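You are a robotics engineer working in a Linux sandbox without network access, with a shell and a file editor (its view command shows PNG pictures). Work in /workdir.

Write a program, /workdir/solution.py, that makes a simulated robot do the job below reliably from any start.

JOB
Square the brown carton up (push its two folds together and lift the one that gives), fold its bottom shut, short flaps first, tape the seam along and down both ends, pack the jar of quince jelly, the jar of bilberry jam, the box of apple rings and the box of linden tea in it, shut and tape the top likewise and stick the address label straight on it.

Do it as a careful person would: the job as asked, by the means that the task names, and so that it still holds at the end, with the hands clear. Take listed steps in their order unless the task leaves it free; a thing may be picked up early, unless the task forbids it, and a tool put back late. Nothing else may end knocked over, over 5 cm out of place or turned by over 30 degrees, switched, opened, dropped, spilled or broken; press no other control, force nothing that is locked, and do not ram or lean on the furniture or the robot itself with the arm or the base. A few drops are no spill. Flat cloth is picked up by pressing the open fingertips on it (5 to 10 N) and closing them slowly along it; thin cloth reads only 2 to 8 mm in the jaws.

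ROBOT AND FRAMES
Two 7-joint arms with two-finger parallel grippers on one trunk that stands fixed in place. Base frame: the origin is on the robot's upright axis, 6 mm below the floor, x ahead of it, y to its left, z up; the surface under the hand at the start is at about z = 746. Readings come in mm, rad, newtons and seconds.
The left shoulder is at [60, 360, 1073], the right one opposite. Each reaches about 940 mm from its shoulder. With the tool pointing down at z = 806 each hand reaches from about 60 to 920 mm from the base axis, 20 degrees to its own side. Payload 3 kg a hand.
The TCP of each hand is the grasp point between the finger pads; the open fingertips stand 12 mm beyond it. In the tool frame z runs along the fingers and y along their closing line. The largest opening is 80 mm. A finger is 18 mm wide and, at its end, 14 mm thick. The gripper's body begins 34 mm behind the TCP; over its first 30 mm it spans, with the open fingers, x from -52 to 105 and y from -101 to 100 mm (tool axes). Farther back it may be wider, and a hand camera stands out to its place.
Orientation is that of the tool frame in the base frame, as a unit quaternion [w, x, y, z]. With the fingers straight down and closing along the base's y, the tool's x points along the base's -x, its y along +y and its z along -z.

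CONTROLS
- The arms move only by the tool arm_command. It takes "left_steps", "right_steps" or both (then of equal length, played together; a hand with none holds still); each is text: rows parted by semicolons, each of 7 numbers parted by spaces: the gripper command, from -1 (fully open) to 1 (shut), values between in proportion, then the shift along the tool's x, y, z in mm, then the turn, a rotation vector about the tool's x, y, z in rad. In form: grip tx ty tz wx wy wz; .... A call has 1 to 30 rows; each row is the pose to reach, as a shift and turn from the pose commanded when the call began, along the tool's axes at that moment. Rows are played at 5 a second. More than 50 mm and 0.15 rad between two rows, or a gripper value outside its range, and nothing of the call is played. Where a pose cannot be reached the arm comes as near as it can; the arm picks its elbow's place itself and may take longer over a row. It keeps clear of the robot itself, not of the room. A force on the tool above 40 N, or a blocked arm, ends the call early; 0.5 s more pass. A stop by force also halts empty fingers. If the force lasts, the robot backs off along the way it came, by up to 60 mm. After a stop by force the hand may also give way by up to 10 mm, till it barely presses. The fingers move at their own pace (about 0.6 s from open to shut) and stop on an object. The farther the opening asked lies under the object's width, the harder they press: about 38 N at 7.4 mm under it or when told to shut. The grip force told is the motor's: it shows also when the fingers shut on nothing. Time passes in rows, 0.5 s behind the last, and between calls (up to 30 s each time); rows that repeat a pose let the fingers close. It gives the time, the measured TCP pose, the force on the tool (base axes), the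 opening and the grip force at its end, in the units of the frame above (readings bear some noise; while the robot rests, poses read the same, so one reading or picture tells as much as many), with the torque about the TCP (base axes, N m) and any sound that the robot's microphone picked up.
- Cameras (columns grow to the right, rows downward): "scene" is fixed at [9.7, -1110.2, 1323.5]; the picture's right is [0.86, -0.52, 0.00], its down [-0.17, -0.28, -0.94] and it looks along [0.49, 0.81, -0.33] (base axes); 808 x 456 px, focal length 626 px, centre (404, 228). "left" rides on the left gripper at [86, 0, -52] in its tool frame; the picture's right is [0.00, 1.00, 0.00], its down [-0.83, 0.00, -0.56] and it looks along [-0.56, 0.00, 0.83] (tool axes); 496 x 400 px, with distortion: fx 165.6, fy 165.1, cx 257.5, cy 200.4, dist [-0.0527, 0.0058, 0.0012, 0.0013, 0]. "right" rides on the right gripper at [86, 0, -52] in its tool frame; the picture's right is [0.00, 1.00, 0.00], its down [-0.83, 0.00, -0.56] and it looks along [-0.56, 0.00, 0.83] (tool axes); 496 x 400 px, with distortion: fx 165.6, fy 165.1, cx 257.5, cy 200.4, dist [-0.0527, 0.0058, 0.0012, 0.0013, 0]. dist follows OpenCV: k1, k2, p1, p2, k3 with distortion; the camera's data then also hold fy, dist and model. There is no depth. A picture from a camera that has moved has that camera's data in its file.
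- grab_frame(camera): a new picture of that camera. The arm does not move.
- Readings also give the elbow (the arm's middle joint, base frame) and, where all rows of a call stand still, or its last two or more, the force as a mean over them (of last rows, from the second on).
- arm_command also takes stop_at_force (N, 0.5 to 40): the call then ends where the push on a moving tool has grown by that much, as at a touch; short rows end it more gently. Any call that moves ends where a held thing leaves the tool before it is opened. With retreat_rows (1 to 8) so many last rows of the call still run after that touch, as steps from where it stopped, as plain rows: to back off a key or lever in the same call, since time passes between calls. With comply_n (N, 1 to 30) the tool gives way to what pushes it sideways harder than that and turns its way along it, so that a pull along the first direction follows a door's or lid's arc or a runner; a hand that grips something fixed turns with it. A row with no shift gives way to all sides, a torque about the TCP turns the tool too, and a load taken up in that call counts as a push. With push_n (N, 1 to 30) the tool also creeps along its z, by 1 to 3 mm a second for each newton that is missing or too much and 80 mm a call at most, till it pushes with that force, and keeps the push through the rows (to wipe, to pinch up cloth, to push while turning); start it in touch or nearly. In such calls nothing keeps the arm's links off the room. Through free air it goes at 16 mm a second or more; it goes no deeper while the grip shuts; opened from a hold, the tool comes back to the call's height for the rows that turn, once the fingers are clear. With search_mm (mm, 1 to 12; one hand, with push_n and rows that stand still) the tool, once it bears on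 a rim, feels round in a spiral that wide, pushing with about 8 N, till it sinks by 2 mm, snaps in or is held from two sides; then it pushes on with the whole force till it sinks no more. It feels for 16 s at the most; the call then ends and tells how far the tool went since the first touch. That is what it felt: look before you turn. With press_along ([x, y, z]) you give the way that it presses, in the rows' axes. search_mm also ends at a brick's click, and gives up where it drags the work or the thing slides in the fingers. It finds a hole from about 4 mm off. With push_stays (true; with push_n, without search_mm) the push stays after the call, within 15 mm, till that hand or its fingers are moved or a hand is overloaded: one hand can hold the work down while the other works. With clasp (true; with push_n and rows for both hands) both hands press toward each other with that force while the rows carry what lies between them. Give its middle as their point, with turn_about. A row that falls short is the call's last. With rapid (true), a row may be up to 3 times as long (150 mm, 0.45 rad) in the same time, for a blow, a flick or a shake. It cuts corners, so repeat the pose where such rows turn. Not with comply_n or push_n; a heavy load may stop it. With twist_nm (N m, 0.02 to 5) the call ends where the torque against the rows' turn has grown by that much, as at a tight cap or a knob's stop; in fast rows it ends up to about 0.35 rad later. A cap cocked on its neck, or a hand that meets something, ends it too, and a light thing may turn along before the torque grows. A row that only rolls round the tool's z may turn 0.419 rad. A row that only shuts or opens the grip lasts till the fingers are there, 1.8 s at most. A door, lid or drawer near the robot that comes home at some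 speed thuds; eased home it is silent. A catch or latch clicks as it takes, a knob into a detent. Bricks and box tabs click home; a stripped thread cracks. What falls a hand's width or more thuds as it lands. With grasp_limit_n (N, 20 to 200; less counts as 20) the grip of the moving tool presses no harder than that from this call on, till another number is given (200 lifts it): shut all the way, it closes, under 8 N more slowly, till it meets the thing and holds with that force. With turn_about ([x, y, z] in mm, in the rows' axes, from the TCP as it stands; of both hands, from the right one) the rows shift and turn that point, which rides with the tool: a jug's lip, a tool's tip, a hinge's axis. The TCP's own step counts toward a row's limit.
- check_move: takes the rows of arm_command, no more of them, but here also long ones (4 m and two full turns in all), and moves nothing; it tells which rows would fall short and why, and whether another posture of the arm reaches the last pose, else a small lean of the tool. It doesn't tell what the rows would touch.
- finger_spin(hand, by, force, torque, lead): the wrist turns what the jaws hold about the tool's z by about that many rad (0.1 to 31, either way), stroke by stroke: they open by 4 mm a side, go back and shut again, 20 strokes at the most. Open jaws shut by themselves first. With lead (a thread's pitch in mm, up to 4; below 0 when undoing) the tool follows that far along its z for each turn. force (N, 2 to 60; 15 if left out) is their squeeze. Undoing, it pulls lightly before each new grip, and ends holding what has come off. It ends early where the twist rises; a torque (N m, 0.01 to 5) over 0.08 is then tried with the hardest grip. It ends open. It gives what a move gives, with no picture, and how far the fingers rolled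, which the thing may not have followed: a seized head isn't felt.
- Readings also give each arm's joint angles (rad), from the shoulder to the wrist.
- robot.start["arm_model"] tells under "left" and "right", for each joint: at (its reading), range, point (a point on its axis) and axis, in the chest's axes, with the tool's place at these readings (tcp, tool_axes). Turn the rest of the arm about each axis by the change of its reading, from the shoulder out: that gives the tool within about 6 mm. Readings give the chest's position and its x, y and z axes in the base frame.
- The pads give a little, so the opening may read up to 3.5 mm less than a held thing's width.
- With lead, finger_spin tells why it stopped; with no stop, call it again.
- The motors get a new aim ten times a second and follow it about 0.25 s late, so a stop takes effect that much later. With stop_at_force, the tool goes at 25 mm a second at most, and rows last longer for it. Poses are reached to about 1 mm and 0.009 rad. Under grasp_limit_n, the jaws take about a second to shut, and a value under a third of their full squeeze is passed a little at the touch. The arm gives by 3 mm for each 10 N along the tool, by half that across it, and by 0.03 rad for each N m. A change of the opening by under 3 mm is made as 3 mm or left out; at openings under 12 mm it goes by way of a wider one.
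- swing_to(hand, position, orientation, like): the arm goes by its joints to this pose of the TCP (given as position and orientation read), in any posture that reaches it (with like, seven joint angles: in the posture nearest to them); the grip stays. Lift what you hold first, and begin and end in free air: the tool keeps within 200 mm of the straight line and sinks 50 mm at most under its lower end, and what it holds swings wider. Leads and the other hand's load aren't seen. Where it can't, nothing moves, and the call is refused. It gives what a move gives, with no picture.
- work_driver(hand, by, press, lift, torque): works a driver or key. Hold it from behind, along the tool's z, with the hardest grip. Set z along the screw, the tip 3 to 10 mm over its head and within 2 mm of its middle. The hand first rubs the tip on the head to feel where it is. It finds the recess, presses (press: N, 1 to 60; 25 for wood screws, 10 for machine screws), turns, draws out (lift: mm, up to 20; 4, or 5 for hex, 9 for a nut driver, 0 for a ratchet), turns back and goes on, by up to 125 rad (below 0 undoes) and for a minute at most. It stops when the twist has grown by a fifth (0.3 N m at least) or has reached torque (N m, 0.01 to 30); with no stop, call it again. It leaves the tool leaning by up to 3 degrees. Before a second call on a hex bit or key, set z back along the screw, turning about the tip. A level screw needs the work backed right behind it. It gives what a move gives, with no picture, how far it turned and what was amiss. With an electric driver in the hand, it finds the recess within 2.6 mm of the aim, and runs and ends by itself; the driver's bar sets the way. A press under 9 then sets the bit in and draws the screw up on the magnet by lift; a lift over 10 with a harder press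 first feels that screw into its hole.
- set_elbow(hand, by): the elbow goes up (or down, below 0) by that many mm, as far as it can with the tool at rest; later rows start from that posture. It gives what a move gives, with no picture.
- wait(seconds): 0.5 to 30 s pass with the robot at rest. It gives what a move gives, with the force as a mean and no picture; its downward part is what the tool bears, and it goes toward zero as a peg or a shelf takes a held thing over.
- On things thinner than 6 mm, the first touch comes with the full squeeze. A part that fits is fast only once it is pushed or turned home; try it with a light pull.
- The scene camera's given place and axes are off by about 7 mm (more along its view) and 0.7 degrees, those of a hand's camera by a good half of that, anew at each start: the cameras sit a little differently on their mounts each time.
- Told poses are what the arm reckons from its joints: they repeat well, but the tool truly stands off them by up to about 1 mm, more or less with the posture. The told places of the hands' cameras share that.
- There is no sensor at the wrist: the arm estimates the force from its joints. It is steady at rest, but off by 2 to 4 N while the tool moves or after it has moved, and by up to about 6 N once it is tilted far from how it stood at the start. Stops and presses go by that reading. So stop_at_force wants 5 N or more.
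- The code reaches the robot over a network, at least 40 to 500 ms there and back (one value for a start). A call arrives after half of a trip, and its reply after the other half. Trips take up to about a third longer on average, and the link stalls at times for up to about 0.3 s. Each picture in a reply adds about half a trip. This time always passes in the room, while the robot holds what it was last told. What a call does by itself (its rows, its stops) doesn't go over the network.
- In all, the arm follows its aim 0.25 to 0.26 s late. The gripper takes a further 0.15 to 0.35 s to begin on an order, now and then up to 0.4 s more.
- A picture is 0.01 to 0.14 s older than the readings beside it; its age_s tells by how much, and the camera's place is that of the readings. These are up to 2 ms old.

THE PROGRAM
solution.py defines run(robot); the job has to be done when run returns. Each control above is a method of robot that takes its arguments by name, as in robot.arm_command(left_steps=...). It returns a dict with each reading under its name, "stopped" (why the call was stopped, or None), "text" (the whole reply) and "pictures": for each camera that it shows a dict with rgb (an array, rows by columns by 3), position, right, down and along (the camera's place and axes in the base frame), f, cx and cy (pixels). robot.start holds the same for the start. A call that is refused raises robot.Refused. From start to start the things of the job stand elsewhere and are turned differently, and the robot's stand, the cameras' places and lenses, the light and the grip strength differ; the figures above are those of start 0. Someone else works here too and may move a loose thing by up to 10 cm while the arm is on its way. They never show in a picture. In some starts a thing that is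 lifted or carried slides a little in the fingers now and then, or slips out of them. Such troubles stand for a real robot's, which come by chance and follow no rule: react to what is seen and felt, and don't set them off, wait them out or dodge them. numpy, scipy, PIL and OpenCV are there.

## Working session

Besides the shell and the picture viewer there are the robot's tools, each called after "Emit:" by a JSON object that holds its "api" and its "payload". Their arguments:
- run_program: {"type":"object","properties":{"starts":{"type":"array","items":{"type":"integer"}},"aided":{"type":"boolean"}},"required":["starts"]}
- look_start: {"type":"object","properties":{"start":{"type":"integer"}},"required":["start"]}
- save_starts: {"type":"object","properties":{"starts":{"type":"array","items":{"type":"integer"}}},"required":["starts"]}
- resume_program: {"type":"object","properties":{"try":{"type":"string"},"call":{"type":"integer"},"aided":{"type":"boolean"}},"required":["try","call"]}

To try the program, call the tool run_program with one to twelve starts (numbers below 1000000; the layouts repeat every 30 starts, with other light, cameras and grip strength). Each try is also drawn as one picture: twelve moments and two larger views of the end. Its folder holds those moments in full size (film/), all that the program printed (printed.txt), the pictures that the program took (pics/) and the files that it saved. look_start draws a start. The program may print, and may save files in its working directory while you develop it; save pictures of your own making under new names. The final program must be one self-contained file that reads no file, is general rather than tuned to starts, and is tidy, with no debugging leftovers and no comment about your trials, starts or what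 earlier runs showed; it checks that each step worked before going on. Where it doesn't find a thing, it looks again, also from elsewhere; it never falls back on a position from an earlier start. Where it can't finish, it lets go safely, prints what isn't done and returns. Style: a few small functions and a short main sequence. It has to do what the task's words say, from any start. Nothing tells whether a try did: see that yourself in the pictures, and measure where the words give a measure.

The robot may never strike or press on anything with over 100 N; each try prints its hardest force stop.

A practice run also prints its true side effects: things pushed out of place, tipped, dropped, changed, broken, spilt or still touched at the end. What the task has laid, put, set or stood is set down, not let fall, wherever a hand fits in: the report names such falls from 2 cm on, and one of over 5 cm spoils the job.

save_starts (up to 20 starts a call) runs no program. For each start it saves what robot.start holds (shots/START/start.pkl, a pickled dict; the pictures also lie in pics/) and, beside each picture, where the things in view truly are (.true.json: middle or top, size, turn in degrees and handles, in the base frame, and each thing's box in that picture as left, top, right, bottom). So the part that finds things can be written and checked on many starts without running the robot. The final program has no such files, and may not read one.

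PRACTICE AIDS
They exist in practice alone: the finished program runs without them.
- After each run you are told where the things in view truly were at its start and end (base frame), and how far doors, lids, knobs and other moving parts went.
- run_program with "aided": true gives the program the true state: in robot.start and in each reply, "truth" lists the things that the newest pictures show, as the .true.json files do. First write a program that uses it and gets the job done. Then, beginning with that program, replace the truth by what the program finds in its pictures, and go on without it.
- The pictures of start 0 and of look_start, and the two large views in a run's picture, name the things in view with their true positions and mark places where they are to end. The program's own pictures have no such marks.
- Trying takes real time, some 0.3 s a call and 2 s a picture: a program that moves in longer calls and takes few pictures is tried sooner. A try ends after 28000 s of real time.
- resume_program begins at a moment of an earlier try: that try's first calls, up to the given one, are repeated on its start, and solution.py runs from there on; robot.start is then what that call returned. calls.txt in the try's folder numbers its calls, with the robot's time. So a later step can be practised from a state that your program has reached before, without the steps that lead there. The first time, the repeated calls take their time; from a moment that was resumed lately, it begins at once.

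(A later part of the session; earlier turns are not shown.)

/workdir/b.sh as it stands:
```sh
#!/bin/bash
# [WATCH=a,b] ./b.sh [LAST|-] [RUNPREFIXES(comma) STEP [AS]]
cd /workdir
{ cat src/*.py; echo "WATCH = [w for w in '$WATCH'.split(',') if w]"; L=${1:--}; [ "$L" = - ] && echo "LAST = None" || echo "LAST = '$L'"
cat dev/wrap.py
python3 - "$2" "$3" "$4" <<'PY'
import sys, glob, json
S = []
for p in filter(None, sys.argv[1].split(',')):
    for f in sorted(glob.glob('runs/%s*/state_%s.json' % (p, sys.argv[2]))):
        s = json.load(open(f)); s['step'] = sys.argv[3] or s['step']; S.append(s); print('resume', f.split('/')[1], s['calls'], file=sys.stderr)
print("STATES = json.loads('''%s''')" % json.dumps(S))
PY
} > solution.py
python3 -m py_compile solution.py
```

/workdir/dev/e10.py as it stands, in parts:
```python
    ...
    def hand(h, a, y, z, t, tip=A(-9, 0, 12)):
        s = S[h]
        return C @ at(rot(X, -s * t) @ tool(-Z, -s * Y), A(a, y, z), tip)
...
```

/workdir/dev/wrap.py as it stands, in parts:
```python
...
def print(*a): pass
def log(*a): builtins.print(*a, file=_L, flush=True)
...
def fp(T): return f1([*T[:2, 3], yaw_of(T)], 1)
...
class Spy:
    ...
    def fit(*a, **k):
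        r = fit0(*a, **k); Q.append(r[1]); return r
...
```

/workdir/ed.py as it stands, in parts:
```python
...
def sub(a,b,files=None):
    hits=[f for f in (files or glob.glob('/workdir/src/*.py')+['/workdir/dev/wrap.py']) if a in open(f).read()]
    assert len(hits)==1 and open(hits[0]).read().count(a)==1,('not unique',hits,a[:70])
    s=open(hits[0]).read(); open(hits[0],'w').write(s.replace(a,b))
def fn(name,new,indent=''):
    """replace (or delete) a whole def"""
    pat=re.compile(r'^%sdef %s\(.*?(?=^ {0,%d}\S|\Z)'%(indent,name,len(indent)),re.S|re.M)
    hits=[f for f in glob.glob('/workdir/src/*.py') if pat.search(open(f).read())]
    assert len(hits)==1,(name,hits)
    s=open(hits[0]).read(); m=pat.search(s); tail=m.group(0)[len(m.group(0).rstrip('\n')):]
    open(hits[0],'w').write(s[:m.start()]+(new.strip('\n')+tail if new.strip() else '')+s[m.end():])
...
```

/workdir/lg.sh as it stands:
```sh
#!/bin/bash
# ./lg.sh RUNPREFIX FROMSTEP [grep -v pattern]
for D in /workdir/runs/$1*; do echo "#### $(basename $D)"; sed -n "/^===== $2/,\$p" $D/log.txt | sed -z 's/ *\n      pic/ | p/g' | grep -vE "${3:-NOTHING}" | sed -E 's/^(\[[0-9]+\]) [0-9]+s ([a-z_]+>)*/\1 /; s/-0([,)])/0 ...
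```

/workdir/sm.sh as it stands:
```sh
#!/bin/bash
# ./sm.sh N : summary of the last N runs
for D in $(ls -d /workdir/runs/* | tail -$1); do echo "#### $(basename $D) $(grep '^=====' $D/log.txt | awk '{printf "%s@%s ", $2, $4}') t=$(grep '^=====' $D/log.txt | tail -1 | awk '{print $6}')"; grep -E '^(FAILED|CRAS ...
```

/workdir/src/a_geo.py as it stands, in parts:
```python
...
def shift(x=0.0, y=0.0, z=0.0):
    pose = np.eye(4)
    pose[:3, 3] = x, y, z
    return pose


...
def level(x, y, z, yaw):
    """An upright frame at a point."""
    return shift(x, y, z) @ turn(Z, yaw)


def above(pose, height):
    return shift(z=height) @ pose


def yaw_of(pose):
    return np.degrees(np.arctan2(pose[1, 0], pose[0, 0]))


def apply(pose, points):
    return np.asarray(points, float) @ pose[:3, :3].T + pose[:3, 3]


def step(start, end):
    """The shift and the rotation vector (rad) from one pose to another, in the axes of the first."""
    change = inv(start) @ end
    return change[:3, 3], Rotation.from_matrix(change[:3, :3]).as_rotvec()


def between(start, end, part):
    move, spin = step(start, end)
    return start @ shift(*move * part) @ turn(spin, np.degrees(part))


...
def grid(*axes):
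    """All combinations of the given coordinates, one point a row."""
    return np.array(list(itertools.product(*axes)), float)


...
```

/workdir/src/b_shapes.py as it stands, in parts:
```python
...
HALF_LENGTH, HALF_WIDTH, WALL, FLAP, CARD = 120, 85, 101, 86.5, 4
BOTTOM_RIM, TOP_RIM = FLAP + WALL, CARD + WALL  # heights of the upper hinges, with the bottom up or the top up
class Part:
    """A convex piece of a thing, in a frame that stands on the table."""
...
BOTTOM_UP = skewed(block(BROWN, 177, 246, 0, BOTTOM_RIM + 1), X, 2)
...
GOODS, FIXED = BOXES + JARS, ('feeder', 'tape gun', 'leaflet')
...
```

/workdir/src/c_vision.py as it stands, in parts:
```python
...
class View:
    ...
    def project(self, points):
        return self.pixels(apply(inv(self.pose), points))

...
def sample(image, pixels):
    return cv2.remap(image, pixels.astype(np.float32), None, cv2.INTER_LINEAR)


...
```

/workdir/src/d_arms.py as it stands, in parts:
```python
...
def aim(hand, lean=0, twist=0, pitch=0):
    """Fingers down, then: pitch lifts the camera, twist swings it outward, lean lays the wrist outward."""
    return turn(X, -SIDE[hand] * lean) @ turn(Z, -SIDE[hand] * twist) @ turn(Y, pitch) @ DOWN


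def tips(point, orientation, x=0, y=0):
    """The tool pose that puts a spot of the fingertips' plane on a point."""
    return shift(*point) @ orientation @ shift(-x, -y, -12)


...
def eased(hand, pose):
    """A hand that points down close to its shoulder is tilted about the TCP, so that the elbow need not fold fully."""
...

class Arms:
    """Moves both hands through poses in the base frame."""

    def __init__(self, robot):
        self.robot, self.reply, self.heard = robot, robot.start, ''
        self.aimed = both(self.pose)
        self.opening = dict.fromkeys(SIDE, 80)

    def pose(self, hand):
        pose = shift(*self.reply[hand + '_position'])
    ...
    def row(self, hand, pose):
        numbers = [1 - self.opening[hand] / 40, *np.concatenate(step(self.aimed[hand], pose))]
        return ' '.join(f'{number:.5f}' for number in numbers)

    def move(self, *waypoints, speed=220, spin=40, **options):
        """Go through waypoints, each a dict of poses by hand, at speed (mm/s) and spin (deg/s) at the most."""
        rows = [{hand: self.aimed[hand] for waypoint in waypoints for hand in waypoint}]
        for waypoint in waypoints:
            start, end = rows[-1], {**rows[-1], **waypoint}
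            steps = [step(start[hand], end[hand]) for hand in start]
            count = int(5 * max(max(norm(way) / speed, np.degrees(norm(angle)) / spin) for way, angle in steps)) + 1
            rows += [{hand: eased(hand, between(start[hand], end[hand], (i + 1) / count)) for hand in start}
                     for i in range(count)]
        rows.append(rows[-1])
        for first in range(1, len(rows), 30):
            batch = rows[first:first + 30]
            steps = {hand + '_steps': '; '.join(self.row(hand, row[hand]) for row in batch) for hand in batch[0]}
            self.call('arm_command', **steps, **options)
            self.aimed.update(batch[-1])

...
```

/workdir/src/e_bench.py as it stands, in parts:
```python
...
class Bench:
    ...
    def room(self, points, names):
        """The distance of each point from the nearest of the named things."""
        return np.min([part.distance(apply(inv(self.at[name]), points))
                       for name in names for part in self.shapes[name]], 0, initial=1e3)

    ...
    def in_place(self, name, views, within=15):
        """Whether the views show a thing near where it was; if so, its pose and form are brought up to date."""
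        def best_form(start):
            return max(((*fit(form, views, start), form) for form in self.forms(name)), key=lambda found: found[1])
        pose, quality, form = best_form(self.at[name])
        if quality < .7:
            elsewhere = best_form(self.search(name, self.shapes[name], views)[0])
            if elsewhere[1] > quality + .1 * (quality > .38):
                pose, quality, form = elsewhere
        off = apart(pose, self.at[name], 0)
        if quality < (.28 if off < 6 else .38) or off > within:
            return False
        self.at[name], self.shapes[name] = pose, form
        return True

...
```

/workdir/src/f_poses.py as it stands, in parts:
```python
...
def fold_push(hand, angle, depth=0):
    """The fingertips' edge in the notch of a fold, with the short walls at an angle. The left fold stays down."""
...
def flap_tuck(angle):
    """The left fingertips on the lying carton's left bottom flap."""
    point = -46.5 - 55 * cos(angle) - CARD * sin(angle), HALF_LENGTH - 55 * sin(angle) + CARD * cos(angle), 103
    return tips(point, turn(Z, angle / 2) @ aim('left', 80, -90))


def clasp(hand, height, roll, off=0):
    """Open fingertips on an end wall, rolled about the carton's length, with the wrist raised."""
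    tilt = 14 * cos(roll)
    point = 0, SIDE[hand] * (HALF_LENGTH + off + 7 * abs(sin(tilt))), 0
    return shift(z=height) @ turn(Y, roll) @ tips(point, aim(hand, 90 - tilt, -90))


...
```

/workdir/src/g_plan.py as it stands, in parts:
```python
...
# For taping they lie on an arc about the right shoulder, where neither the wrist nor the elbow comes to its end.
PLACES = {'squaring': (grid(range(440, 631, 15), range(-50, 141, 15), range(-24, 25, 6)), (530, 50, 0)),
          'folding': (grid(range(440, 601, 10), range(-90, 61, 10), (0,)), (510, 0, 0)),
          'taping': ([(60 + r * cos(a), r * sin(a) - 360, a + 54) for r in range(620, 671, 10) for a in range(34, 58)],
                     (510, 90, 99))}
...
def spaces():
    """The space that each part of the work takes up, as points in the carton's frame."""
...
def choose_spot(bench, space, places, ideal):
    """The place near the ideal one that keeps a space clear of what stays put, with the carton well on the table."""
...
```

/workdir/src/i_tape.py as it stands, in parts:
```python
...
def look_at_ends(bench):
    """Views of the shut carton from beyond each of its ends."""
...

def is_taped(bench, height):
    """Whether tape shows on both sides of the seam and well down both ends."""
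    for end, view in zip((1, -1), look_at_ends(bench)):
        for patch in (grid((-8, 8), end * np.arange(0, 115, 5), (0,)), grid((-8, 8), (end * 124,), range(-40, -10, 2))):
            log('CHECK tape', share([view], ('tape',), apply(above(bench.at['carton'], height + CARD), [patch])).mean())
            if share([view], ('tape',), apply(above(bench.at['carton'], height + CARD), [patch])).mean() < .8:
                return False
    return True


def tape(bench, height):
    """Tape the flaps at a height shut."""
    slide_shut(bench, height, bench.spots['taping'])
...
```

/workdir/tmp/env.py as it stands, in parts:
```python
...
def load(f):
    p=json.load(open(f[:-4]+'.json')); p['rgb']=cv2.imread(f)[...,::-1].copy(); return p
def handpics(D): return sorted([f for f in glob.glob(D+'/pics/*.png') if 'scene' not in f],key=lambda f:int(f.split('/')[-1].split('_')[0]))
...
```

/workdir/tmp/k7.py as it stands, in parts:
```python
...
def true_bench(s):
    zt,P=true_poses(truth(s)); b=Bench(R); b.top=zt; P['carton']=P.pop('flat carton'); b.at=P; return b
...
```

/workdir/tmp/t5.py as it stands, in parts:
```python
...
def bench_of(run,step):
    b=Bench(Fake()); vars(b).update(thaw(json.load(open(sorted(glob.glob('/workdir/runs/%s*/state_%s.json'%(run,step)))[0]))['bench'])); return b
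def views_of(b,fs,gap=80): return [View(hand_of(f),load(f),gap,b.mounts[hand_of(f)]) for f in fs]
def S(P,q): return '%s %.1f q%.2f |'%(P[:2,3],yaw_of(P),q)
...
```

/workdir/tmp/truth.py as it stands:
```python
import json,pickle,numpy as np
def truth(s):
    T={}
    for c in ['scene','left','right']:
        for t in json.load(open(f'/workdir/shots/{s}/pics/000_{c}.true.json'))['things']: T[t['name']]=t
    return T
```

View /workdir/tmp/m.png

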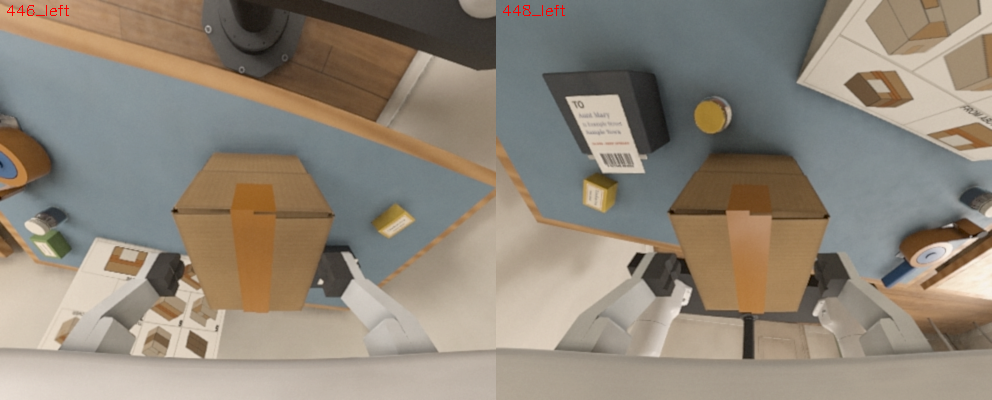

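```bash
cd /workdir; sed -n 1,75p src/c_vision.py; cat tmp/env.py; cat tmp/t5.py | head -30
```

```text
# ------------------------------------------------------------------ pictures

CAMERA = shift(86, 0, -52) @ turn(Y, -34.17) @ turn(Z, 90)


class View:
    """A picture from a hand, with the true place of its camera."""

    def __init__(self, hand, picture, gap, mount):
        self.hand, self.rgb = hand, np.ascontiguousarray(picture['rgb'], np.uint8)
        self.pose = shift(*picture['position'])
        axes = np.column_stack([picture[axis] for axis in ('right', 'down', 'along')])
        self.pose[:3, :3] = Rotation.from_matrix(axes).as_matrix()
        self.pose = self.pose @ mount
        self.lens = np.array([[picture['f'], 0, picture['cx']], [0, picture.get('fy', picture['f']), picture['cy']],
                              [0, 0, 1]])
        self.dist = np.array(picture.get('dist', np.zeros(5)), float)
        own = np.zeros(self.rgb.shape[:2], np.uint8)
        shell = int(self.pixels(apply(inv(CAMERA), (26, 0, -34)))[1])
        own[shell:] = 1
        for finger in hand_parts(gap)[:2]:
            cv2.fillConvexPoly(own, cv2.convexHull(self.pixels(apply(inv(CAMERA), finger)).astype(np.int32)), 1)
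        self.free = 1 - cv2.dilate(own, np.ones((17, 17))).astype(np.float32)
        self.smooth = cv2.GaussianBlur(self.rgb.astype(np.float32), (0, 0), .6) + 2
        red, green, blue = np.log(self.smooth / np.median(self.smooth[-40:, 100:-100], (0, 1))).transpose(2, 0, 1)
        tint = np.dstack([red - green, green - blue, (red + green + blue) / 3])
        self.kind = np.argmin([norm((tint - c) * (1, .7, .15), axis=2) for c in COLOURS.values()], 0)

    def mask(self, colours):
        return np.isin(self.kind, [list(COLOURS).index(c) for c in colours]) * self.free

    def pixels(self, local):
        """Where points given in the camera's frame show; far outside the picture if they don't."""
        k1, k2, p1, p2, k3 = self.dist
        x, y = (local[..., i] / np.maximum(local[..., 2], 1e-3) for i in (0, 1))
        r2 = x * x + y * y
        gain = 1 + r2 * (k1 + r2 * (k2 + r2 * k3))
        bent = np.stack([x * gain + 2 * p1 * x * y + p2 * (r2 + 2 * x * x),
                         y * gain + 2 * p2 * x * y + p1 * (r2 + 2 * y * y)], -1)
        return np.where(r2[..., None] < 6, bent * self.lens.diagonal()[:2] + self.lens[:2, 2], -99)

    def project(self, points):
        return self.pixels(apply(inv(self.pose), points))

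    def features(self):
        """Unit rays to the picture's key points, and their descriptors."""
        grey = cv2.resize(cv2.cvtColor(self.rgb, cv2.COLOR_RGB2GRAY), None, fx=2, fy=2, interpolation=cv2.INTER_CUBIC)
        free = cv2.resize(self.free.astype(np.uint8), grey.shape[::-1])
        keys, words = cv2.SIFT_create(1500, 3, .012, 10, 1.6, True).detectAndCompute(grey, free)
        spots = (np.array([[key.pt] for key in keys]) - .5) / 2
        rays = cv2.undistortPointsIter(spots, self.lens, self.dist, None, None, (3, 50, 1e-9))[:, 0]
        rays = np.column_stack([rays, np.ones(len(rays))])
        return rays / norm(rays, axis=1)[:, None], np.sqrt(words / words.sum(1)[:, None])


def sample(image, pixels):
    return cv2.remap(image, pixels.astype(np.float32), None, cv2.INTER_LINEAR)


def share(views, colours, points):
    """For a 2-D array of points, the share of the views in which each has one of the colours."""
    hits, seen = 0, 1e-6
    for view in views:
        pixels = view.project(points)
        sight = view.pose[:3, 3] - points
        weight = (300 / norm(sight, axis=-1)) ** 4
        hits = hits + weight * sample(view.mask(colours), pixels)
        seen = seen + weight * sample(view.free, pixels)
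    return hits / seen


def matched_rays(views):
    """Pairs of rays to the same spot: both views' numbers and both rays."""
    features = [view.features() for view in views]
    for i, j in itertools.combinations(range(len(views)), 2):
import glob,json,time,sys
exec(''.join(open(f).read() for f in sorted(glob.glob('/workdir/src/*.py'))))
np.set_printoptions(precision=1,suppress=True,linewidth=200)
def load(f):
    p=json.load(open(f[:-4]+'.json')); p['rgb']=cv2.imread(f)[...,::-1].copy(); return p
def handpics(D): return sorted([f for f in glob.glob(D+'/pics/*.png') if 'scene' not in f],key=lambda f:int(f.split('/')[-1].split('_')[0]))
def hand_of(f): return 'left' if 'left' in f else 'right'
def true_poses(T):
    zt=min(t['foot_top_z'][0] for t in T.values() if 'foot_top_z' in t); P={}
    for n,m,dy,dx in(('apple rings','box of apple rings',90,0),('linden tea','box of linden tea',90,0),('quince jelly','jar of quince jelly',0,0),('bilberry jam','jar of bilberry jam',0,0),('feeder','address label',90,0),('tape gun','blue tape gun',0,0),('leaflet','leaflet',90,-96)):
        if m in T: P[n]=level(*T[m]['centre'][:2],zt,T[m]['yaw']+dy)@shift(dx)
    ci=T['brown carton inside']; P['flat carton']=level(*ci['top'][:2],zt,ci['yaw']+90)@shift(44.5,-85)
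    return zt,P
from env import *
import json,re
class Fake:
    start={h+k:v for h in SIDE for k,v in(('_position',[0,0,0]),('_orientation',[1,0,0,0]))}
exec(re.search(r'def thaw.*?(?=^def run)',open('/workdir/dev/wrap.py').read(),re.S|re.M).group(0))
def bench_of(run,step):
    b=Bench(Fake()); vars(b).update(thaw(json.load(open(sorted(glob.glob('/workdir/runs/%s*/state_%s.json'%(run,step)))[0]))['bench'])); return b
def views_of(b,fs,gap=80): return [View(hand_of(f),load(f),gap,b.mounts[hand_of(f)]) for f in fs]
def S(P,q): return '%s %.1f q%.2f |'%(P[:2,3],yaw_of(P),q)
if __name__=='__main__':
  b=bench_of('047','tape_bottom')
  fs=handpics('/workdir/runs/047_start1'); print([f.split('/')[-1] for f in fs[-22:]][:8])
  b.shapes['carton']=BOTTOM_UP[0]; vs=views_of(b,fs[-18:-16]); print(S(*b.search('carton',vs,level(510,70,740,92))))
  fs=handpics('/workdir/runs/046_start1'); print([f.split('/')[-1] for f in fs[-12:]])
  for pair in (fs[-10:-8],fs[-8:-6],fs[-10:-6],fs[-3:-2]):
    vs=views_of(b,pair); print(*[S(*fit(f,vs,level(510,70,b.top,92))) for f in BOTTOM_UP])
```

```bash
cd /workdir/tmp; cat > t11.py <<'E'
from t5 import *
for run in ('067_start3','067_start13','067_start9'):
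    b=bench_of(run,'tape_bottom'); D='/workdir/runs/'+run
    vs=[]
    for f in handpics(D):
        p=json.load(open(f[:-4]+'.json'))
        if 'left' in f and abs(p['position'][2]-(b.top+188.5+90+52))<3: vs.append(f)
    print(run,[v.split('/')[-1] for v in vs])
    views=views_of(b,vs[:2]); P,q=fit(BOTTOM_UP,views,b.spots['taping']); print(S(P,q))
    top=above(P,BOTTOM_RIM+CARD)
    for v,end in zip(views,(1,-1)):
        red=np.log(v.smooth[...,0]/v.smooth[...,1])
        for line in (grid((0,),range(-110,111,20),(0,)),grid((0,),(end*124,),range(-50,-5,8))):
            r=[sample(red,v.project(apply(top,[line+X*x])))[0] for x in (-45,-10,10,45)]
            print(((r[1]-r[0])*100).round().astype(int),((r[2]-r[3])*100).round().astype(int))
E
python3 t11.py
```

```text
067_start3 ['273_left.png', '275_left.png', '342_left.png', '344_left.png', '446_left.png', '448_left.png']
[511.2  97. ] 99.6 q0.63 |
[25 17 18 18 19 20 21 21 23 22 22 23] [17 15 15 16 19 18 20 20 19 19 20 21]
[27 25 27 27 28 29] [25 26 25 26 28 27]
[ 3  8 12 13 15 16 17 17 16 17 18 20] [ 5  9 12 14 17 17 18 19 18 18 18 19]
[24 21 22 22 24 24] [19 24 22 25 24 22]
067_start13 ['346_left.png', '348_left.png', '415_left.png', '417_left.png', '529_left.png', '531_left.png']
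[526.3  79.7] 97.6 q0.63 |
[27 18 18 18 19 21 22 22 22 23 20 22] [17 17 15 13 18 21 20 18 18 21 21 21]
[25 32 30 29 31 30] [28 28 29 28 26 31]
[ 3  8  9 14 14 19 16 16 14 17 18 20] [ 6 10 11 12 15 16 17 17 18 17 15 19]
[22 23 23 22 21 26] [25 17 22 20 25 29]
067_start9 ['293_left.png', '296_left.png']
[509.1  75.2] 97.9 q0.61 |
[26 18 15 20 18 20 21 23 22 23 22 22] [25 17 14 21 19 17 19 18 19 20 20 19]
[30 24 31 29 31 28] [27 28 24 26 25 28]
[ 5 10  9 14 18 16 19 18 17 17 18 19] [ 5  8 13 16 18 18 18 20 17 21 20 22]
[20 24 24 25 20 22] [24 26 19 24 23 28]
```

```bash
cd /workdir/tmp; cat k7.py | head -30; grep -h '^squaring' ../runs/06[2-7]*/log.txt | sort | uniq | cut -d' ' -f1-3 | tr '\n' ';'
```

```text
from env import *
from truth import truth
class R: start={h+k:v for h in SIDE for k,v in (('_position',[0,0,0]),('_orientation',[1,0,0,0]))}
def true_bench(s):
    zt,P=true_poses(truth(s)); b=Bench(R); b.top=zt; P['carton']=P.pop('flat carton'); b.at=P; return b
if __name__=='__main__':
  sp=spaces()['taping']
  for s in range(30):
    b=true_bench(s); o=[]
    for lim4,lim5 in ((2.97,2.68),(3.0,2.76)):
      best=[]
      for x,y,yaw in grid(range(430,561,10),range(40,171,10),range(4,21,2)):
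        if 2.92-.0013*(x-510)-.0028*(y-100)+.0115*(yaw-10)>lim4 or 2.62-.0035*(x-510)+.002*(y-100)-.043*(yaw-10)>lim5: continue
        r=b.room(apply(level(x,y,b.top,yaw),sp),[n for n in FIXED if n in b.at]).min(); best.append((min(r,25)-norm((x-510,y-100,6*(yaw-10)))/40,r,x,y,yaw))
      o.append('%4.0f (%d,%d,%d)'%max(best)[1:])
    print(s,'feeder',b.at['feeder'][:2,3],'leaf',b.at.get('leaflet',np.eye(4))[:2,3].round(),*o)
squaring(440.0,55.0,0.0) room 29;squaring(440.0,55.0,0.0) room 29;squaring(455.0,-5.0,24.0) room 26;squaring(470.0,-5.0,6.0) room 27;squaring(470.0,70.0,0.0) room 27;squaring(485.0,55.0,0.0) room 33;squaring(515.0,40.0,6.0) room 25;squaring(530.0,10.0,0.0) room 26;squaring(530.0,10.0,0.0) room 26;squaring(530.0,10.0,6.0) room 26;squaring(530.0,10.0,6.0) room 27;squaring(530.0,55.0,0.0) room 45;squaring(545.0,-20.0,12.0) room 26;
```

```bash
cd /workdir/tmp; cat kin.py | head -50; cat > k9.py <<'E'
from k7 import *
def slack(pose):
    x,y,z=apply(pose,(0,0,-207))-(60,360,1073); return np.hypot(np.hypot(x,y)-88,z)
def path(tube): return [tube@shift(y=30,z=130)@fold_push('left',92), tube@tips((-50,190,220),aim('left',70)), tube@shift(y=25,z=30)@flap_tuck(-10), tube@flap_tuck(-10),tube@flap_tuck(80),tube@shift(y=40)@flap_tuck(-10), tube@clasp('left',105,-45,25),above(tube@clasp('left',105,-45,25),195)]
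for p in ((440,55,0),(455,-5,24),(470,-5,6),(470,70,0),(515,40,6),(545,-20,12),(530,55,0)):
    print(p,[int(slack(q)) for q in path(level(*p[:2],740,p[2]))], apply(path(level(*p[:2],740,p[2]))[1],(0,0,-207)))
sp=spaces()['squaring']
for s in range(30):
    b=true_bench(s); b.table=Part((),grid((-1e4,1e4),(-1e4,1e4),(-1e3,1e3)))
    if 'leaflet' not in b.at: print(s,'no leaflet'); continue
    P=choose_spot(b,sp,*PLACES['squaring']); print(s,P[:2,3],round(yaw_of(P)),int(b.room(apply(P,sp),FIXED).min()),min(int(slack(q)) for q in path(P)),end=' | ')
E
python3 k9.py
```

```text
import numpy as np, pickle
from scipy.spatial.transform import Rotation as Rot
from scipy.optimize import minimize
np.set_printoptions(precision=2, suppress=True, linewidth=200)
A = lambda *v: np.array(v, float)
X, Y, Z = np.eye(3)
def unit(v): v = np.asarray(v, float); return v / np.linalg.norm(v)
def rot(axis, deg): return Rot.from_rotvec(unit(axis) * np.radians(deg)).as_matrix()
def tool(z, x):
    z = unit(z); x = unit(np.asarray(x, float) - z * (z @ np.asarray(x, float)))
    return np.column_stack([x, np.cross(z, x), z])
DOWN = tool(-Z, -X)
def pose(p, R):
    T = np.eye(4); T[:3, :3] = R; T[:3, 3] = p; return T
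def at(R, p, tip=A(0, 0, 12)): return pose(p - R @ tip, R)
M = pickle.load(open('/workdir/shots/5/start.pkl', 'rb'))['arm_model']
RNG = np.array(M['left']['range'])
def rod(a, t):
    K = np.array([[0, -a[2], a[1]], [a[2], 0, -a[0]], [-a[1], a[0], 0]]); return np.eye(3) + np.sin(t) * K + (1 - np.cos(t)) * K @ K
def fk(h, q):
    m = M[h]; R = np.eye(3); t = A(0, 0, 1073.1); P = []; Ax = []
    for a, p, q0, qi in zip(m['axis'], m['point'], m['at'], q):
        a = unit(a); p = A(*p); P.append(R @ p + t); Ax.append(R @ a)
        r = rod(a, qi - q0); t = t + R @ (p - r @ p); R = R @ r
    T = pose(R @ m['tcp'] + t, R @ np.array(m['tool_axes']).T)
    P = np.array(P); Ax = np.array(Ax)
    return T, P, np.vstack([np.cross(Ax, T[:3, 3] - P).T / 300, Ax.T])
def ik(h, T, q, n=60, centre=0.0):
    q = np.array(q, float)
    for i in range(n):
        F, P, J = fk(h, q)
        e = np.r_[(T[:3, 3] - F[:3, 3]) / 300, Rot.from_matrix(T[:3, :3] @ F[:3, :3].T).as_rotvec()]
        if np.linalg.norm(e) < 1e-4 and not centre: break
        Jp = J.T @ np.linalg.inv(J @ J.T + 1e-3 * np.eye(6))
        push = np.exp(-(q - RNG[:, 0]) / .2) - np.exp(-(RNG[:, 1] - q) / .2)
        d = Jp @ e + (np.eye(7) - np.linalg.pinv(J) @ J) @ push * (centre if i < n - 8 else 0)
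        q = np.clip(q + d / max(1, np.abs(d).max() / .3), *RNG.T)
    return q, np.linalg.norm(e)
def margin(q): return np.minimum(q - RNG[:, 0], RNG[:, 1] - q)
HOME = A(0.3, 0, 0, 2.2, 0, 0.95, 0.3)
def track(h, Ts, q=HOME, centre=0.05):
    out = []
    for T in Ts:
        F = fk(h, q)[0]; w = Rot.from_matrix(F[:3, :3].T @ T[:3, :3]).as_rotvec()
        for t in np.linspace(0, 1, 7)[1:]:
            q, e = ik(h, pose(F[:3, 3] + t * (T[:3, 3] - F[:3, 3]), F[:3, :3] @ Rot.from_rotvec(w * t).as_matrix()), q, 14, centre)
        out.append((q, e))
    return out
def show(name, h, Ts, q=HOME):
    for q, e in track(h, Ts if isinstance(Ts, list) else [Ts], q):
(440, 55, 0) [292, 257, 272, 287, 220, 293, 336, 270] [ 390.   450.8 1034.9]
(455, -5, 24) [203, 108, 185, 220, 259, 208, 245, 140] [ 248.3  336.2 1034.9]
(470, -5, 6) [298, 234, 259, 281, 247, 277, 327, 257] [ 378.9  383.4 1034.9]
(470, 70, 0) [322, 289, 298, 312, 232, 319, 363, 302] [ 420.   465.8 1034.9]
(515, 40, 6) [337, 284, 297, 315, 256, 315, 365, 304] [ 423.9  428.4 1034.9]
(545, -20, 12) [345, 268, 290, 315, 294, 305, 358, 297] [ 413.8  356.7 1034.9]
(530, 55, 0) [382, 343, 346, 358, 272, 364, 411, 359] [ 480.   450.8 1034.9]Traceback (most recent call last):
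  File "/workdir/tmp/k9.py", line 11, in <module>
    P=choose_spot(b,sp,*PLACES['squaring']); print(s,P[:2,3],round(yaw_of(P)),int(b.room(apply(P,sp),FIXED).min()),min(int(slack(q)) for q in path(P)),end=' | ')
  File "<string>", line 811, in choose_spot
  File "<string>", line 808, in cost
  File "<string>", line 571, in room
KeyError: 'tape gun'
```

```bash
cd /workdir/tmp; cat > k9.py <<'E'
from k7 import *
import env
sp=spaces()['squaring']
def best(b,places):
    def room(p): return b.room(apply(level(*p[:2],b.top,p[2]),sp),[n for n in FIXED if n in b.at]).min()
    def cost(p): r=room(p); return max(0,25-r)+3*max(0,8-r)+norm(np.subtract(p,(530,50,0))*(1,1,6))/12
    p=min(places,key=cost); return '%s %d'%(p.astype(int),room(p))
G=PLACES['squaring'][0]
for s in range(30):
    b=true_bench(s)
    a,c=best(b,G),best(b,[p for p in grid(range(440,631,15),range(-80,141,15),range(-24,25,6)) if p[0]-6*abs(p[2])>=434])
    if a!=c: print(s,a,c,b.at['feeder'][:2,3],fp(b.at['leaflet']) if 0 else '')
E
python3 k9.py; cd ..; rm -f tmp/m.png; ./show.py 067_start26 1 456 scene:-1
```

```text
2 [455  55   6] 26 [455  10   0] 28 [675. 151.] 
18 [455  -5  12] 25 [500 -65   6] 26 [591. 269.] 
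19 [440  55   6] 32 [455  10   0] 20 [614. 296.] 
23 [455  25   6] 26 [470  10   6] 22 [517. 383.] 
24 [455  40  18] 30 [545  -5 -18] 15 [499. 383.] 
26 [455  -5  24] 26 [440 -35   0] 10 [561. 247.] 
```

View /workdir/tmp/m.png

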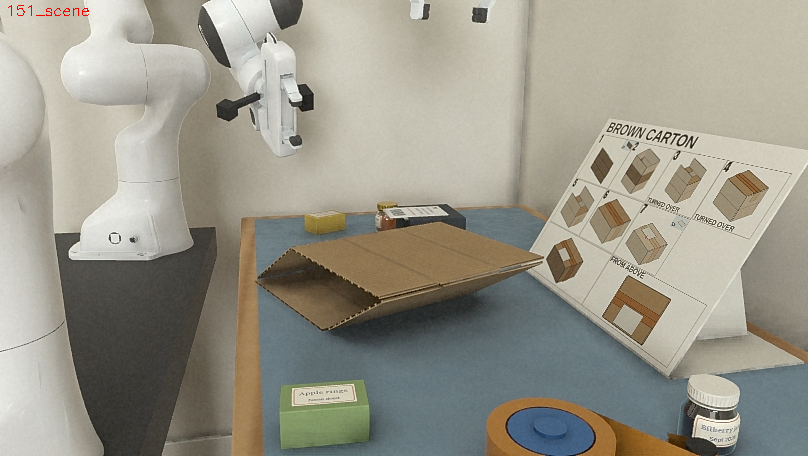

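```bash
cd /workdir/tmp; sed -i 's/grid(range(440,631,15),range(-80,141,15),range(-24,25,6)) if p\[0\]-6\*abs(p\[2\])>=434/grid(range(435,631,15),range(-140,141,15),range(-18,19,3)) if p[0]-max(6*p[2],-3*p[2])>=432/; s/if a!=c/if s in (2,18,19,23,24,26) or int(c.split()[-1])<22/' k9.py; time python3 k9.py
```

```text
2 [455  55   6] 26 [450  25   0] 27 [675. 151.] 
18 [455  -5  12] 25 [450 -35   3] 25 [591. 269.] 
19 [440  55   6] 32 [450  -5  -6] 26 [614. 296.] 
23 [455  25   6] 26 [450  10   3] 24 [517. 383.] 
24 [455  40  18] 30 [540  -5 -18] 15 [499. 383.] 
26 [455  -5  24] 26 [450 -50  -3] 14 [561. 247.] 
real	0m39.162s
user	0m39.295s
sys	0m0.040s
```

```bash
cd /workdir; cat ed.py | head -20; python3 - <<'E'
from ed import *
sub("""        if quality < (.28 if off < 6 else .38) or off > within:""","""        if quality < (.38 if off > 6 else .15 if name == 'tape gun' else .28) or off > within:""")
sub("""PLACES = {'squaring': (grid(range(440, 631, 15), range(-50, 141, 15), range(-24, 25, 6)), (530, 50, 0)),""",
"""PLACES = {'squaring': ([(x, y, yaw) for x, y, yaw in grid(range(435, 631, 15), range(-80, 141, 15), range(-18, 19, 3))
                        if x - max(6 * yaw, -3 * yaw) > 430], (530, 50, 0)),""")
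fn('is_taped','''def is_taped(bench, height):
    """Whether tape, which is redder than the card beside it, shows along the seam and well down both ends."""
    top, views = above(bench.at['carton'], height + CARD), look_at_ends(bench)

    def contrast(view, strip):
        red, green, _ = np.log(sample(view.smooth, view.project(apply(top, [strip, strip * (5, 1, 1)]))) + 1).T
        return (red - green) @ (1, -1)
    seam = np.maximum(*(contrast(view, grid((-9, 9), range(-110, 111, 10), (0,))) for view in views))
    ends = [contrast(view, grid((-9, 9), (end * 124,), range(-40, -10, 3))) for view, end in zip(views, (1, -1))]
    log('CHECK tape', *(np.mean(part > .07).round(2) for part in (seam, *ends)))
    return all(np.mean(part > .07) > .8 for part in (seam, *ends))
''')
E
sed -i 's/CHECK tape (0.9|1.0)/CHECK tape 1.0 1.0 1.0/' sm.sh; ./b.sh - 067_start4,067_start10 tape_bottom
```

```text
import glob,re
def sub(a,b,files=None):
    hits=[f for f in (files or glob.glob('/workdir/src/*.py')+['/workdir/dev/wrap.py']) if a in open(f).read()]
    assert len(hits)==1 and open(hits[0]).read().count(a)==1,('not unique',hits,a[:70])
    s=open(hits[0]).read(); open(hits[0],'w').write(s.replace(a,b))
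def fn(name,new,indent=''):
    """replace (or delete) a whole def"""
    pat=re.compile(r'^%sdef %s\(.*?(?=^ {0,%d}\S|\Z)'%(indent,name,len(indent)),re.S|re.M)
    hits=[f for f in glob.glob('/workdir/src/*.py') if pat.search(open(f).read())]
    assert len(hits)==1,(name,hits)
    s=open(hits[0]).read(); m=pat.search(s); tail=m.group(0)[len(m.group(0).rstrip('\n')):]
    open(hits[0],'w').write(s[:m.start()]+(new.strip('\n')+tail if new.strip() else '')+s[m.end():])
def meth(name,new): fn(name,new,'    ')resume 067_start4 157
resume 067_start10 193
```

Emit:
{"api": "resume_program", "payload": {"try": "067_start4", "call": 157, "aided": true}}

```text
start 4: the program ran to its end; ended at 601 s after 152 calls; force stops 0; side effects: none; picture: runs/068_start4/film.png
truly, at the start (base frame, mm): brown carton middle [398.0, 49.0, 734.0], turned -78.0 degrees; jar of quince jelly middle [387.0, 241.0, 764.0], turned 167.0 degrees; brown carton inside top [355.0, 40.0, 821.0], turned -78.0 degrees; jar of bilberry jam middle [532.0, -302.0, 764.0], turned -124.0 degrees; box of apple rings middle [408.0, -340.0, 753.0], turned -149.0 degrees; box of linden tea middle [516.0, 335.0, 751.0], turned 95.0 degrees; address label middle [673.0, 248.0, 808.0], turned -59.0 degrees; leaflet middle [762.0, -103.0, 865.0], turned -73.0 degrees; brown carton left top flap middle [479.0, 103.0, 741.0], turned to 0.0 degrees (shut 90.0, open 0.0); brown carton left wall middle [391.0, 84.0, 741.0], turned to 2.0 degrees (shut 90.0, open 0.0); brown carton right top flap middle [529.0, -132.0, 737.0], turned to -0.0 degrees (shut 90.0, open 0.0); brown carton back top flap middle [526.0, -97.0, 744.0], turned to 0.0 degrees (shut 90.0, open 0.0); brown carton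 front top flap middle [490.0, 69.0, 734.0], turned to 0.0 degrees (shut 90.0, open 0.0); label feeder middle [695.0, 261.0, 770.0], turned -59.0 degrees; brown carton right wall middle [442.0, -151.0, 737.0], turned to 2.0 degrees (shut 90.0, open 0.0); brown carton back wall middle [434.0, -117.0, 744.0], turned to 178.0 degrees (shut 90.0, open 0.0)
truly, at the end (base frame, mm): brown carton middle [449.0, 56.0, 869.0], turned 17.0 degrees; jar of quince jelly middle [640.0, 401.0, 764.0], turned 168.0 degrees; brown carton inside top [424.0, 139.0, 914.0], turned 17.0 degrees; jar of bilberry jam middle [600.0, -340.0, 764.0], turned -124.0 degrees; box of apple rings middle [719.0, -440.0, 753.0], turned -149.0 degrees; box of linden tea middle [516.0, 335.0, 751.0], turned 95.0 degrees; address label middle [673.0, 248.0, 808.0], turned -59.0 degrees; brown carton back bottom flap middle [417.0, 183.0, 920.0], turned to 90.3 degrees (shut 90.0, open 0.0); brown carton right bottom flap middle [501.0, 165.0, 916.0], turned to 90.0 degrees (shut 90.0, open 0.0); brown carton back wall middle [404.0, 224.0, 869.0], turned to 92.3 degrees (shut 90.0, open 0.0); brown carton right wall middle [543.0, 176.0, 869.0], turned to 87.7 degrees (shut 90.0, open 0.0); brown carton front bottom flap middle [436.0, 97.0, 920.0], turned to 90.3 degrees (shut 90.0, open 0.0); brown carton left bottom flap middle [352.0, 115.0, 916.0], turned to 90.0 degrees (shut 90.0, open 0.0); brown carton back top flap middle [404.0, 224.0, 775.0], turned to 0.4 degrees (shut 90.0, open 0.0); brown carton left wall middle [310.0, 104.0, 869.0], turned to 87.7 degrees (shut 90.0, open 0.0); brown carton right top flap middle [543.0, 176.0, 779.0], turned to 0.0 degrees (shut 90.0, open 0.0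)
truly, parts that move: brown carton left top flap turns from 90 (shut) to 0 (open) degrees: 0 at the start, 0 to 0 on the way, -0 at the end; brown carton left wall turns from 90 (shut) to 0 (open) degrees: 2 at the start, 2 to 94.4 on the way, 87.7 at the end; brown carton right top flap turns from 90 (shut) to 0 (open) degrees: -0 at the start, -0 to -0 on the way, 0 at the end; brown carton back top flap turns from 90 (shut) to 0 (open) degrees: 0 at the start, -0.1 to 1.7 on the way, 0.4 at the end; brown carton front top flap turns from 90 (shut) to 0 (open) degrees: 0 at the start, 0 to 1.9 on the way, 1.3 at the end; brown carton right wall turns from 90 (shut) to 0 (open) degrees: 2 at the start, 2 to 94.4 on the way, 87.7 at the end; brown carton back wall turns from 90 (shut) to 0 (open) degrees: 178 at the start, 85.6 to 178 on the way, 92.3 at the end; brown carton right bottom flap turns from 90 (shut) to 0 (open) degrees: -0 at the start, -0.3 to 91.3 on the way, 90 at the end
FAILED tape_bottom
```

```bash
cd /workdir; T=12 ./sm.sh 1
```

```text
#### 068_start4 tape_bottom@157  t=318.9
CHECK gun 0.425 [ -2.6 -0. 29.2 139.9 -51.5 30.9] [-1.1 0.2 29.5] 36.9
RETRY tape_bottom row 18 steps farther than a row can; nothing moved
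CHECK gun 0.41875 [ -3.4 -0. 29.3 139. -51.5 31.4] [-1.4 1. 29. ] 37.0
RETRY tape_bottom row 18 steps farther than a row can; nothing moved
CHECK gun 0.4375 [ -2.9 -0. 29.7 139.5 -51.5 31.9] [-1. 1. 30.5] 37.2
RETRY tape_bottom row 18 steps farther than a row can; nothing moved
FAILED tape_bottom gave up
```

```bash
cd /workdir; W=200 ./lg.sh 068_start4 tape_bottom | grep -B8 -m1 RETRY
```

```text
[202] <genexpr>>run_gun:1199 R(611,202,1036) e(2,0,0) F(6,0,-6) g22 ## heard: rip
[204] <lambda>>lay_tape>run_gun:1199 R(528,177,1102) e(0,0,5) F(1,-1,6) g22 ## heard: rip, rip
[204] <lambda>>lay_tape>run_gun:1199 R(528,177,1102) e(0,0,5) F(1,-1,6) g22 ## heard: rip, rip
 q [[0.234, -0.284, 0.482, 2.756, 0.209, 0.651, 0.836], [0.6, 0.387, 0.038, 1.752, 1.506, 1.157, 1.1]]
[206] travel:943 R(483,-529,797) g22 ## heard: snap
[207] feel:479 R(484,-529,758) g22 
[208] grip:491 R(484,-529,758) g44 
[209] let_go:492 R(467,-534,824) g44 
RETRY tape_bottom row 18 steps farther than a row can; nothing moved
```

```bash
cd /workdir; python3 - <<'E'
from ed import *
sub("""            start, end = rows[-1], {**rows[-1], **waypoint}
            steps = [step(start[hand], end[hand]) for hand in start]
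            count = int(5 * max(max(norm(way) / speed, np.degrees(norm(angle)) / spin) for way, angle in steps)) + 1
            rows += [{hand: eased(hand, between(start[hand], end[hand], (i + 1) / count)) for hand in start}
                     for i in range(count)]
""","""            for row in paced(rows[-1], {**rows[-1], **waypoint}, speed, spin):
                rows += paced(rows[-1], {hand: eased(hand, row[hand]) for hand in row})
""")
sub("""class Arms:
""",'''def paced(start, end, speed=240, spin=42):
    """Rows from some hands' poses to others, at speed (mm/s) and spin (deg/s) at the most."""
    steps = [step(start[hand], end[hand]) for hand in start]
    count = int(5 * max(max(norm(way) / speed, np.degrees(norm(angle)) / spin) for way, angle in steps)) + 1
    return [{hand: between(start[hand], end[hand], (i + 1) / count) for hand in start} for i in range(count)]


class Arms:
''')
sub("each a dict of poses by hand, at speed (mm/s) and spin (deg/s) at the most.","each a dict of poses by hand.")
E
./b.sh - 067_start4,067_start10 tape_bottom
```

```text
resume 067_start4 157
resume 067_start10 193
```

Emit:
{"api": "resume_program", "payload": {"try": "067_start4", "call": 157, "aided": true}}

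```text
start 4: the program ran to its end; ended at 789 s after 210 calls; force stops 0; side effects: none; picture: runs/069_start4/film.png
truly, at the start (base frame, mm): brown carton middle [398.0, 49.0, 734.0], turned -78.0 degrees; jar of quince jelly middle [387.0, 241.0, 764.0], turned 167.0 degrees; brown carton inside top [355.0, 40.0, 821.0], turned -78.0 degrees; jar of bilberry jam middle [532.0, -302.0, 764.0], turned -124.0 degrees; box of apple rings middle [408.0, -340.0, 753.0], turned -149.0 degrees; box of linden tea middle [516.0, 335.0, 751.0], turned 95.0 degrees; address label middle [673.0, 248.0, 808.0], turned -59.0 degrees; leaflet middle [762.0, -103.0, 865.0], turned -73.0 degrees; brown carton left top flap middle [479.0, 103.0, 741.0], turned to 0.0 degrees (shut 90.0, open 0.0); brown carton left wall middle [391.0, 84.0, 741.0], turned to 2.0 degrees (shut 90.0, open 0.0); brown carton right top flap middle [529.0, -132.0, 737.0], turned to -0.0 degrees (shut 90.0, open 0.0); brown carton back top flap middle [526.0, -97.0, 744.0], turned to 0.0 degrees (shut 90.0, open 0.0); brown carton front top flap middle [490.0, 69.0, 734.0], turned to 0.0 degrees (shut 90.0, open 0.0); label feeder middle [695.0, 261.0, 770.0], turned -59.0 degrees; brown carton right wall middle [442.0, -151.0, 737.0], turned to 2.0 degrees (shut 90.0, open 0.0); brown carton back wall middle [434.0, -117.0, 744.0], turned to 178.0 degrees (shut 90.0, open 0.0)
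truly, at the end (base frame, mm): brown carton middle [450.0, 75.0, 869.0], turned 18.0 degrees; jar of quince jelly middle [640.0, 401.0, 764.0], turned 168.0 degrees; brown carton inside top [423.0, 158.0, 914.0], turned 18.0 degrees; jar of bilberry jam middle [600.0, -340.0, 764.0], turned -124.0 degrees; box of apple rings middle [719.0, -440.0, 753.0], turned -149.0 degrees; box of linden tea middle [516.0, 335.0, 751.0], turned 95.0 degrees; address label middle [673.0, 248.0, 808.0], turned -59.0 degrees; brown carton back bottom flap middle [416.0, 201.0, 920.0], turned to 89.9 degrees (shut 90.0, open 0.0); brown carton right bottom flap middle [500.0, 185.0, 916.0], turned to 89.7 degrees (shut 90.0, open 0.0); brown carton back wall middle [402.0, 242.0, 869.0], turned to 92.3 degrees (shut 90.0, open 0.0); brown carton front bottom flap middle [436.0, 116.0, 920.0], turned to 89.6 degrees (shut 90.0, open 0.0); brown carton right wall middle [542.0, 197.0, 869.0], turned to 87.7 degrees (shut 90.0, open 0.0); brown carton left bottom flap middle [352.0, 133.0, 916.0], turned to 89.7 degrees (shut 90.0, open 0.0); brown carton left wall middle [310.0, 121.0, 869.0], turned to 87.7 degrees (shut 90.0, open 0.0); brown carton back top flap middle [403.0, 241.0, 775.0], turned to 1.5 degrees (shut 90.0, open 0.0); brown carton front top flap middle [450.0, 75.0, 775.0], turned to -0.6 degrees (shut 90.0, open 0.0)
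truly, parts that move: brown carton left top flap turns from 90 (shut) to 0 (open) degrees: 0 at the start, 0 to 0 on the way, -0 at the end; brown carton left wall turns from 90 (shut) to 0 (open) degrees: 2 at the start, 2 to 87.9 on the way, 87.7 at the end; brown carton right top flap turns from 90 (shut) to 0 (open) degrees: -0 at the start, -0 to -0 on the way, 0 at the end; brown carton back top flap turns from 90 (shut) to 0 (open) degrees: 0 at the start, 0 to 1.7 on the way, 1.5 at the end; brown carton front top flap turns from 90 (shut) to 0 (open) degrees: 0 at the start, -0.6 to 1.1 on the way, -0.6 at the end; brown carton right wall turns from 90 (shut) to 0 (open) degrees: 2 at the start, 2 to 87.9 on the way, 87.7 at the end; brown carton back wall turns from 90 (shut) to 0 (open) degrees: 178 at the start, 92.1 to 178 on the way, 92.3 at the end; brown carton right bottom flap turns from 90 (shut) to 0 (open) degrees: 88.4 at the start, 88.4 to 90 on the way, 89.7 at the end
FAILED tape_bottom
```

```bash
cd /workdir; T=12 W=420 ./sm.sh 1
```

```text
#### 069_start4 tape_bottom@157  t=318.9
CHECK gun 0.39375 [ 1.9 -0. 29.8 144.4 -51.5 32.2] [-1.5 -0.1 30. ] 37.2
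CHECK tape 1.0 0.25 1.0
RETRY tape_bottom the tape does not cover the seam and both ends
CHECK gun 0.39375 [ 1.9 -0. 29.6 144.4 -51.5 31.8] [-1.2 0. 29.7] 37.0
CHECK tape 1.0 0.25 1.0
RETRY tape_bottom the tape does not cover the seam and both ends
CHECK gun 0.43125 [ 2.3 -0. 29.4 144.7 -51.5 31.8] [-1.2 0.6 29.7] 37.7
[344] feel:483 R(490,-521,758) e(0,0,0) F(-1,0,-3) g22 E(-99,510,1316) ## stopped in row 2 (right hand): the force on the tool changed by as much as was asked; the commanded pose now lies on the row's line, as far along as the tool got
CHECK tape 1.0 0.2 1.0
RETRY tape_bottom the tape does not cover the seam and both ends
FAILED tape_bottom gave up
```

```bash
cd /workdir; rm -f tmp/m.png; ./show.py 069_start4 2 400 left:-3,-2;  W=170 ./lg.sh 069_start4 tape_bottom | grep -B22 -m1 RETRY | cut -c1-150
```

```text
[198] <lambda>>lay_tape:1207 L(357,118,961) g80 
[199] <lambda>>lay_tape:1208 L(358,117,936) e(1,-1,4) F(1,0,10) g79 
felt -0.07382997795787105
[200] <lambda>>lay_tape>run_gun:1203 R(626,212,1040) g22 
[201] <genexpr>>run_gun:1203 R(610,206,1040) e(1,0,0) F(5,0,-6) g22 
[202] <genexpr>>run_gun:1203 R(609,205,1040) e(2,-1,0) F(6,-1,-5) g22 ## heard: rip
[204] <lambda>>lay_tape>run_gun:1203 R(527,178,1104) e(0,0,2) F(3,-2,1) g22 ## heard: rip, rip
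[205] <lambda>>lay_tape:1218 L(404,199,960) g80 E(61,529,1353) 
[206] <lambda>>lay_tape:1219 L(404,199,936) e(0,0,7) F(-6,-2,26) g80 E(91,534,1347) 
[208] <lambda>>lay_tape>run_gun:1203 R(224,77,1076) e(0,-1,2) F(1,0,1) g22 E(91,534,1347) ## heard: rip, rip, rip, rip
[210] <lambda>>lay_tape>run_gun:1203 R(143,50,939) g22 E(91,534,1347) 
[212] <lambda>>lay_tape>run_gun:1203 R(230,79,1042) e(0,0,0) F(1,-2,-6) g22 E(91,534,1347) 
[213] <lambda>>lay_tape:1223 L(404,400,1050) g80 E(-100,512,1314) 
[214] <lambda>>lay_tape>run_gun:1203 R(430,146,1176) e(1,-1,0) F(-1,-2,-6) g22 E(-100,512,1314) 
[215] travel:947 R(484,-529,796) g22 E(-101,512,1314) 
[216] feel:483 R(484,-529,757) g22 E(-100,512,1314) 
[217] grip:495 R(484,-529,757) g44 E(-100,512,1314) 
[218] let_go:496 R(466,-534,825) g44 E(-100,512,1314) 
 [223] see carton True (.69,.67) (421.5,143.8,107.7) true B w=88 c(425.5,144.5,869.0) yaw-72
[224] travel:1232 L(278,98,1011) g80 
[226] travel:1232 L(565,190,1011) g80 
CHECK tape 1.0 0.25 1.0
RETRY tape_bottom the tape does not cover the seam and both ends
```

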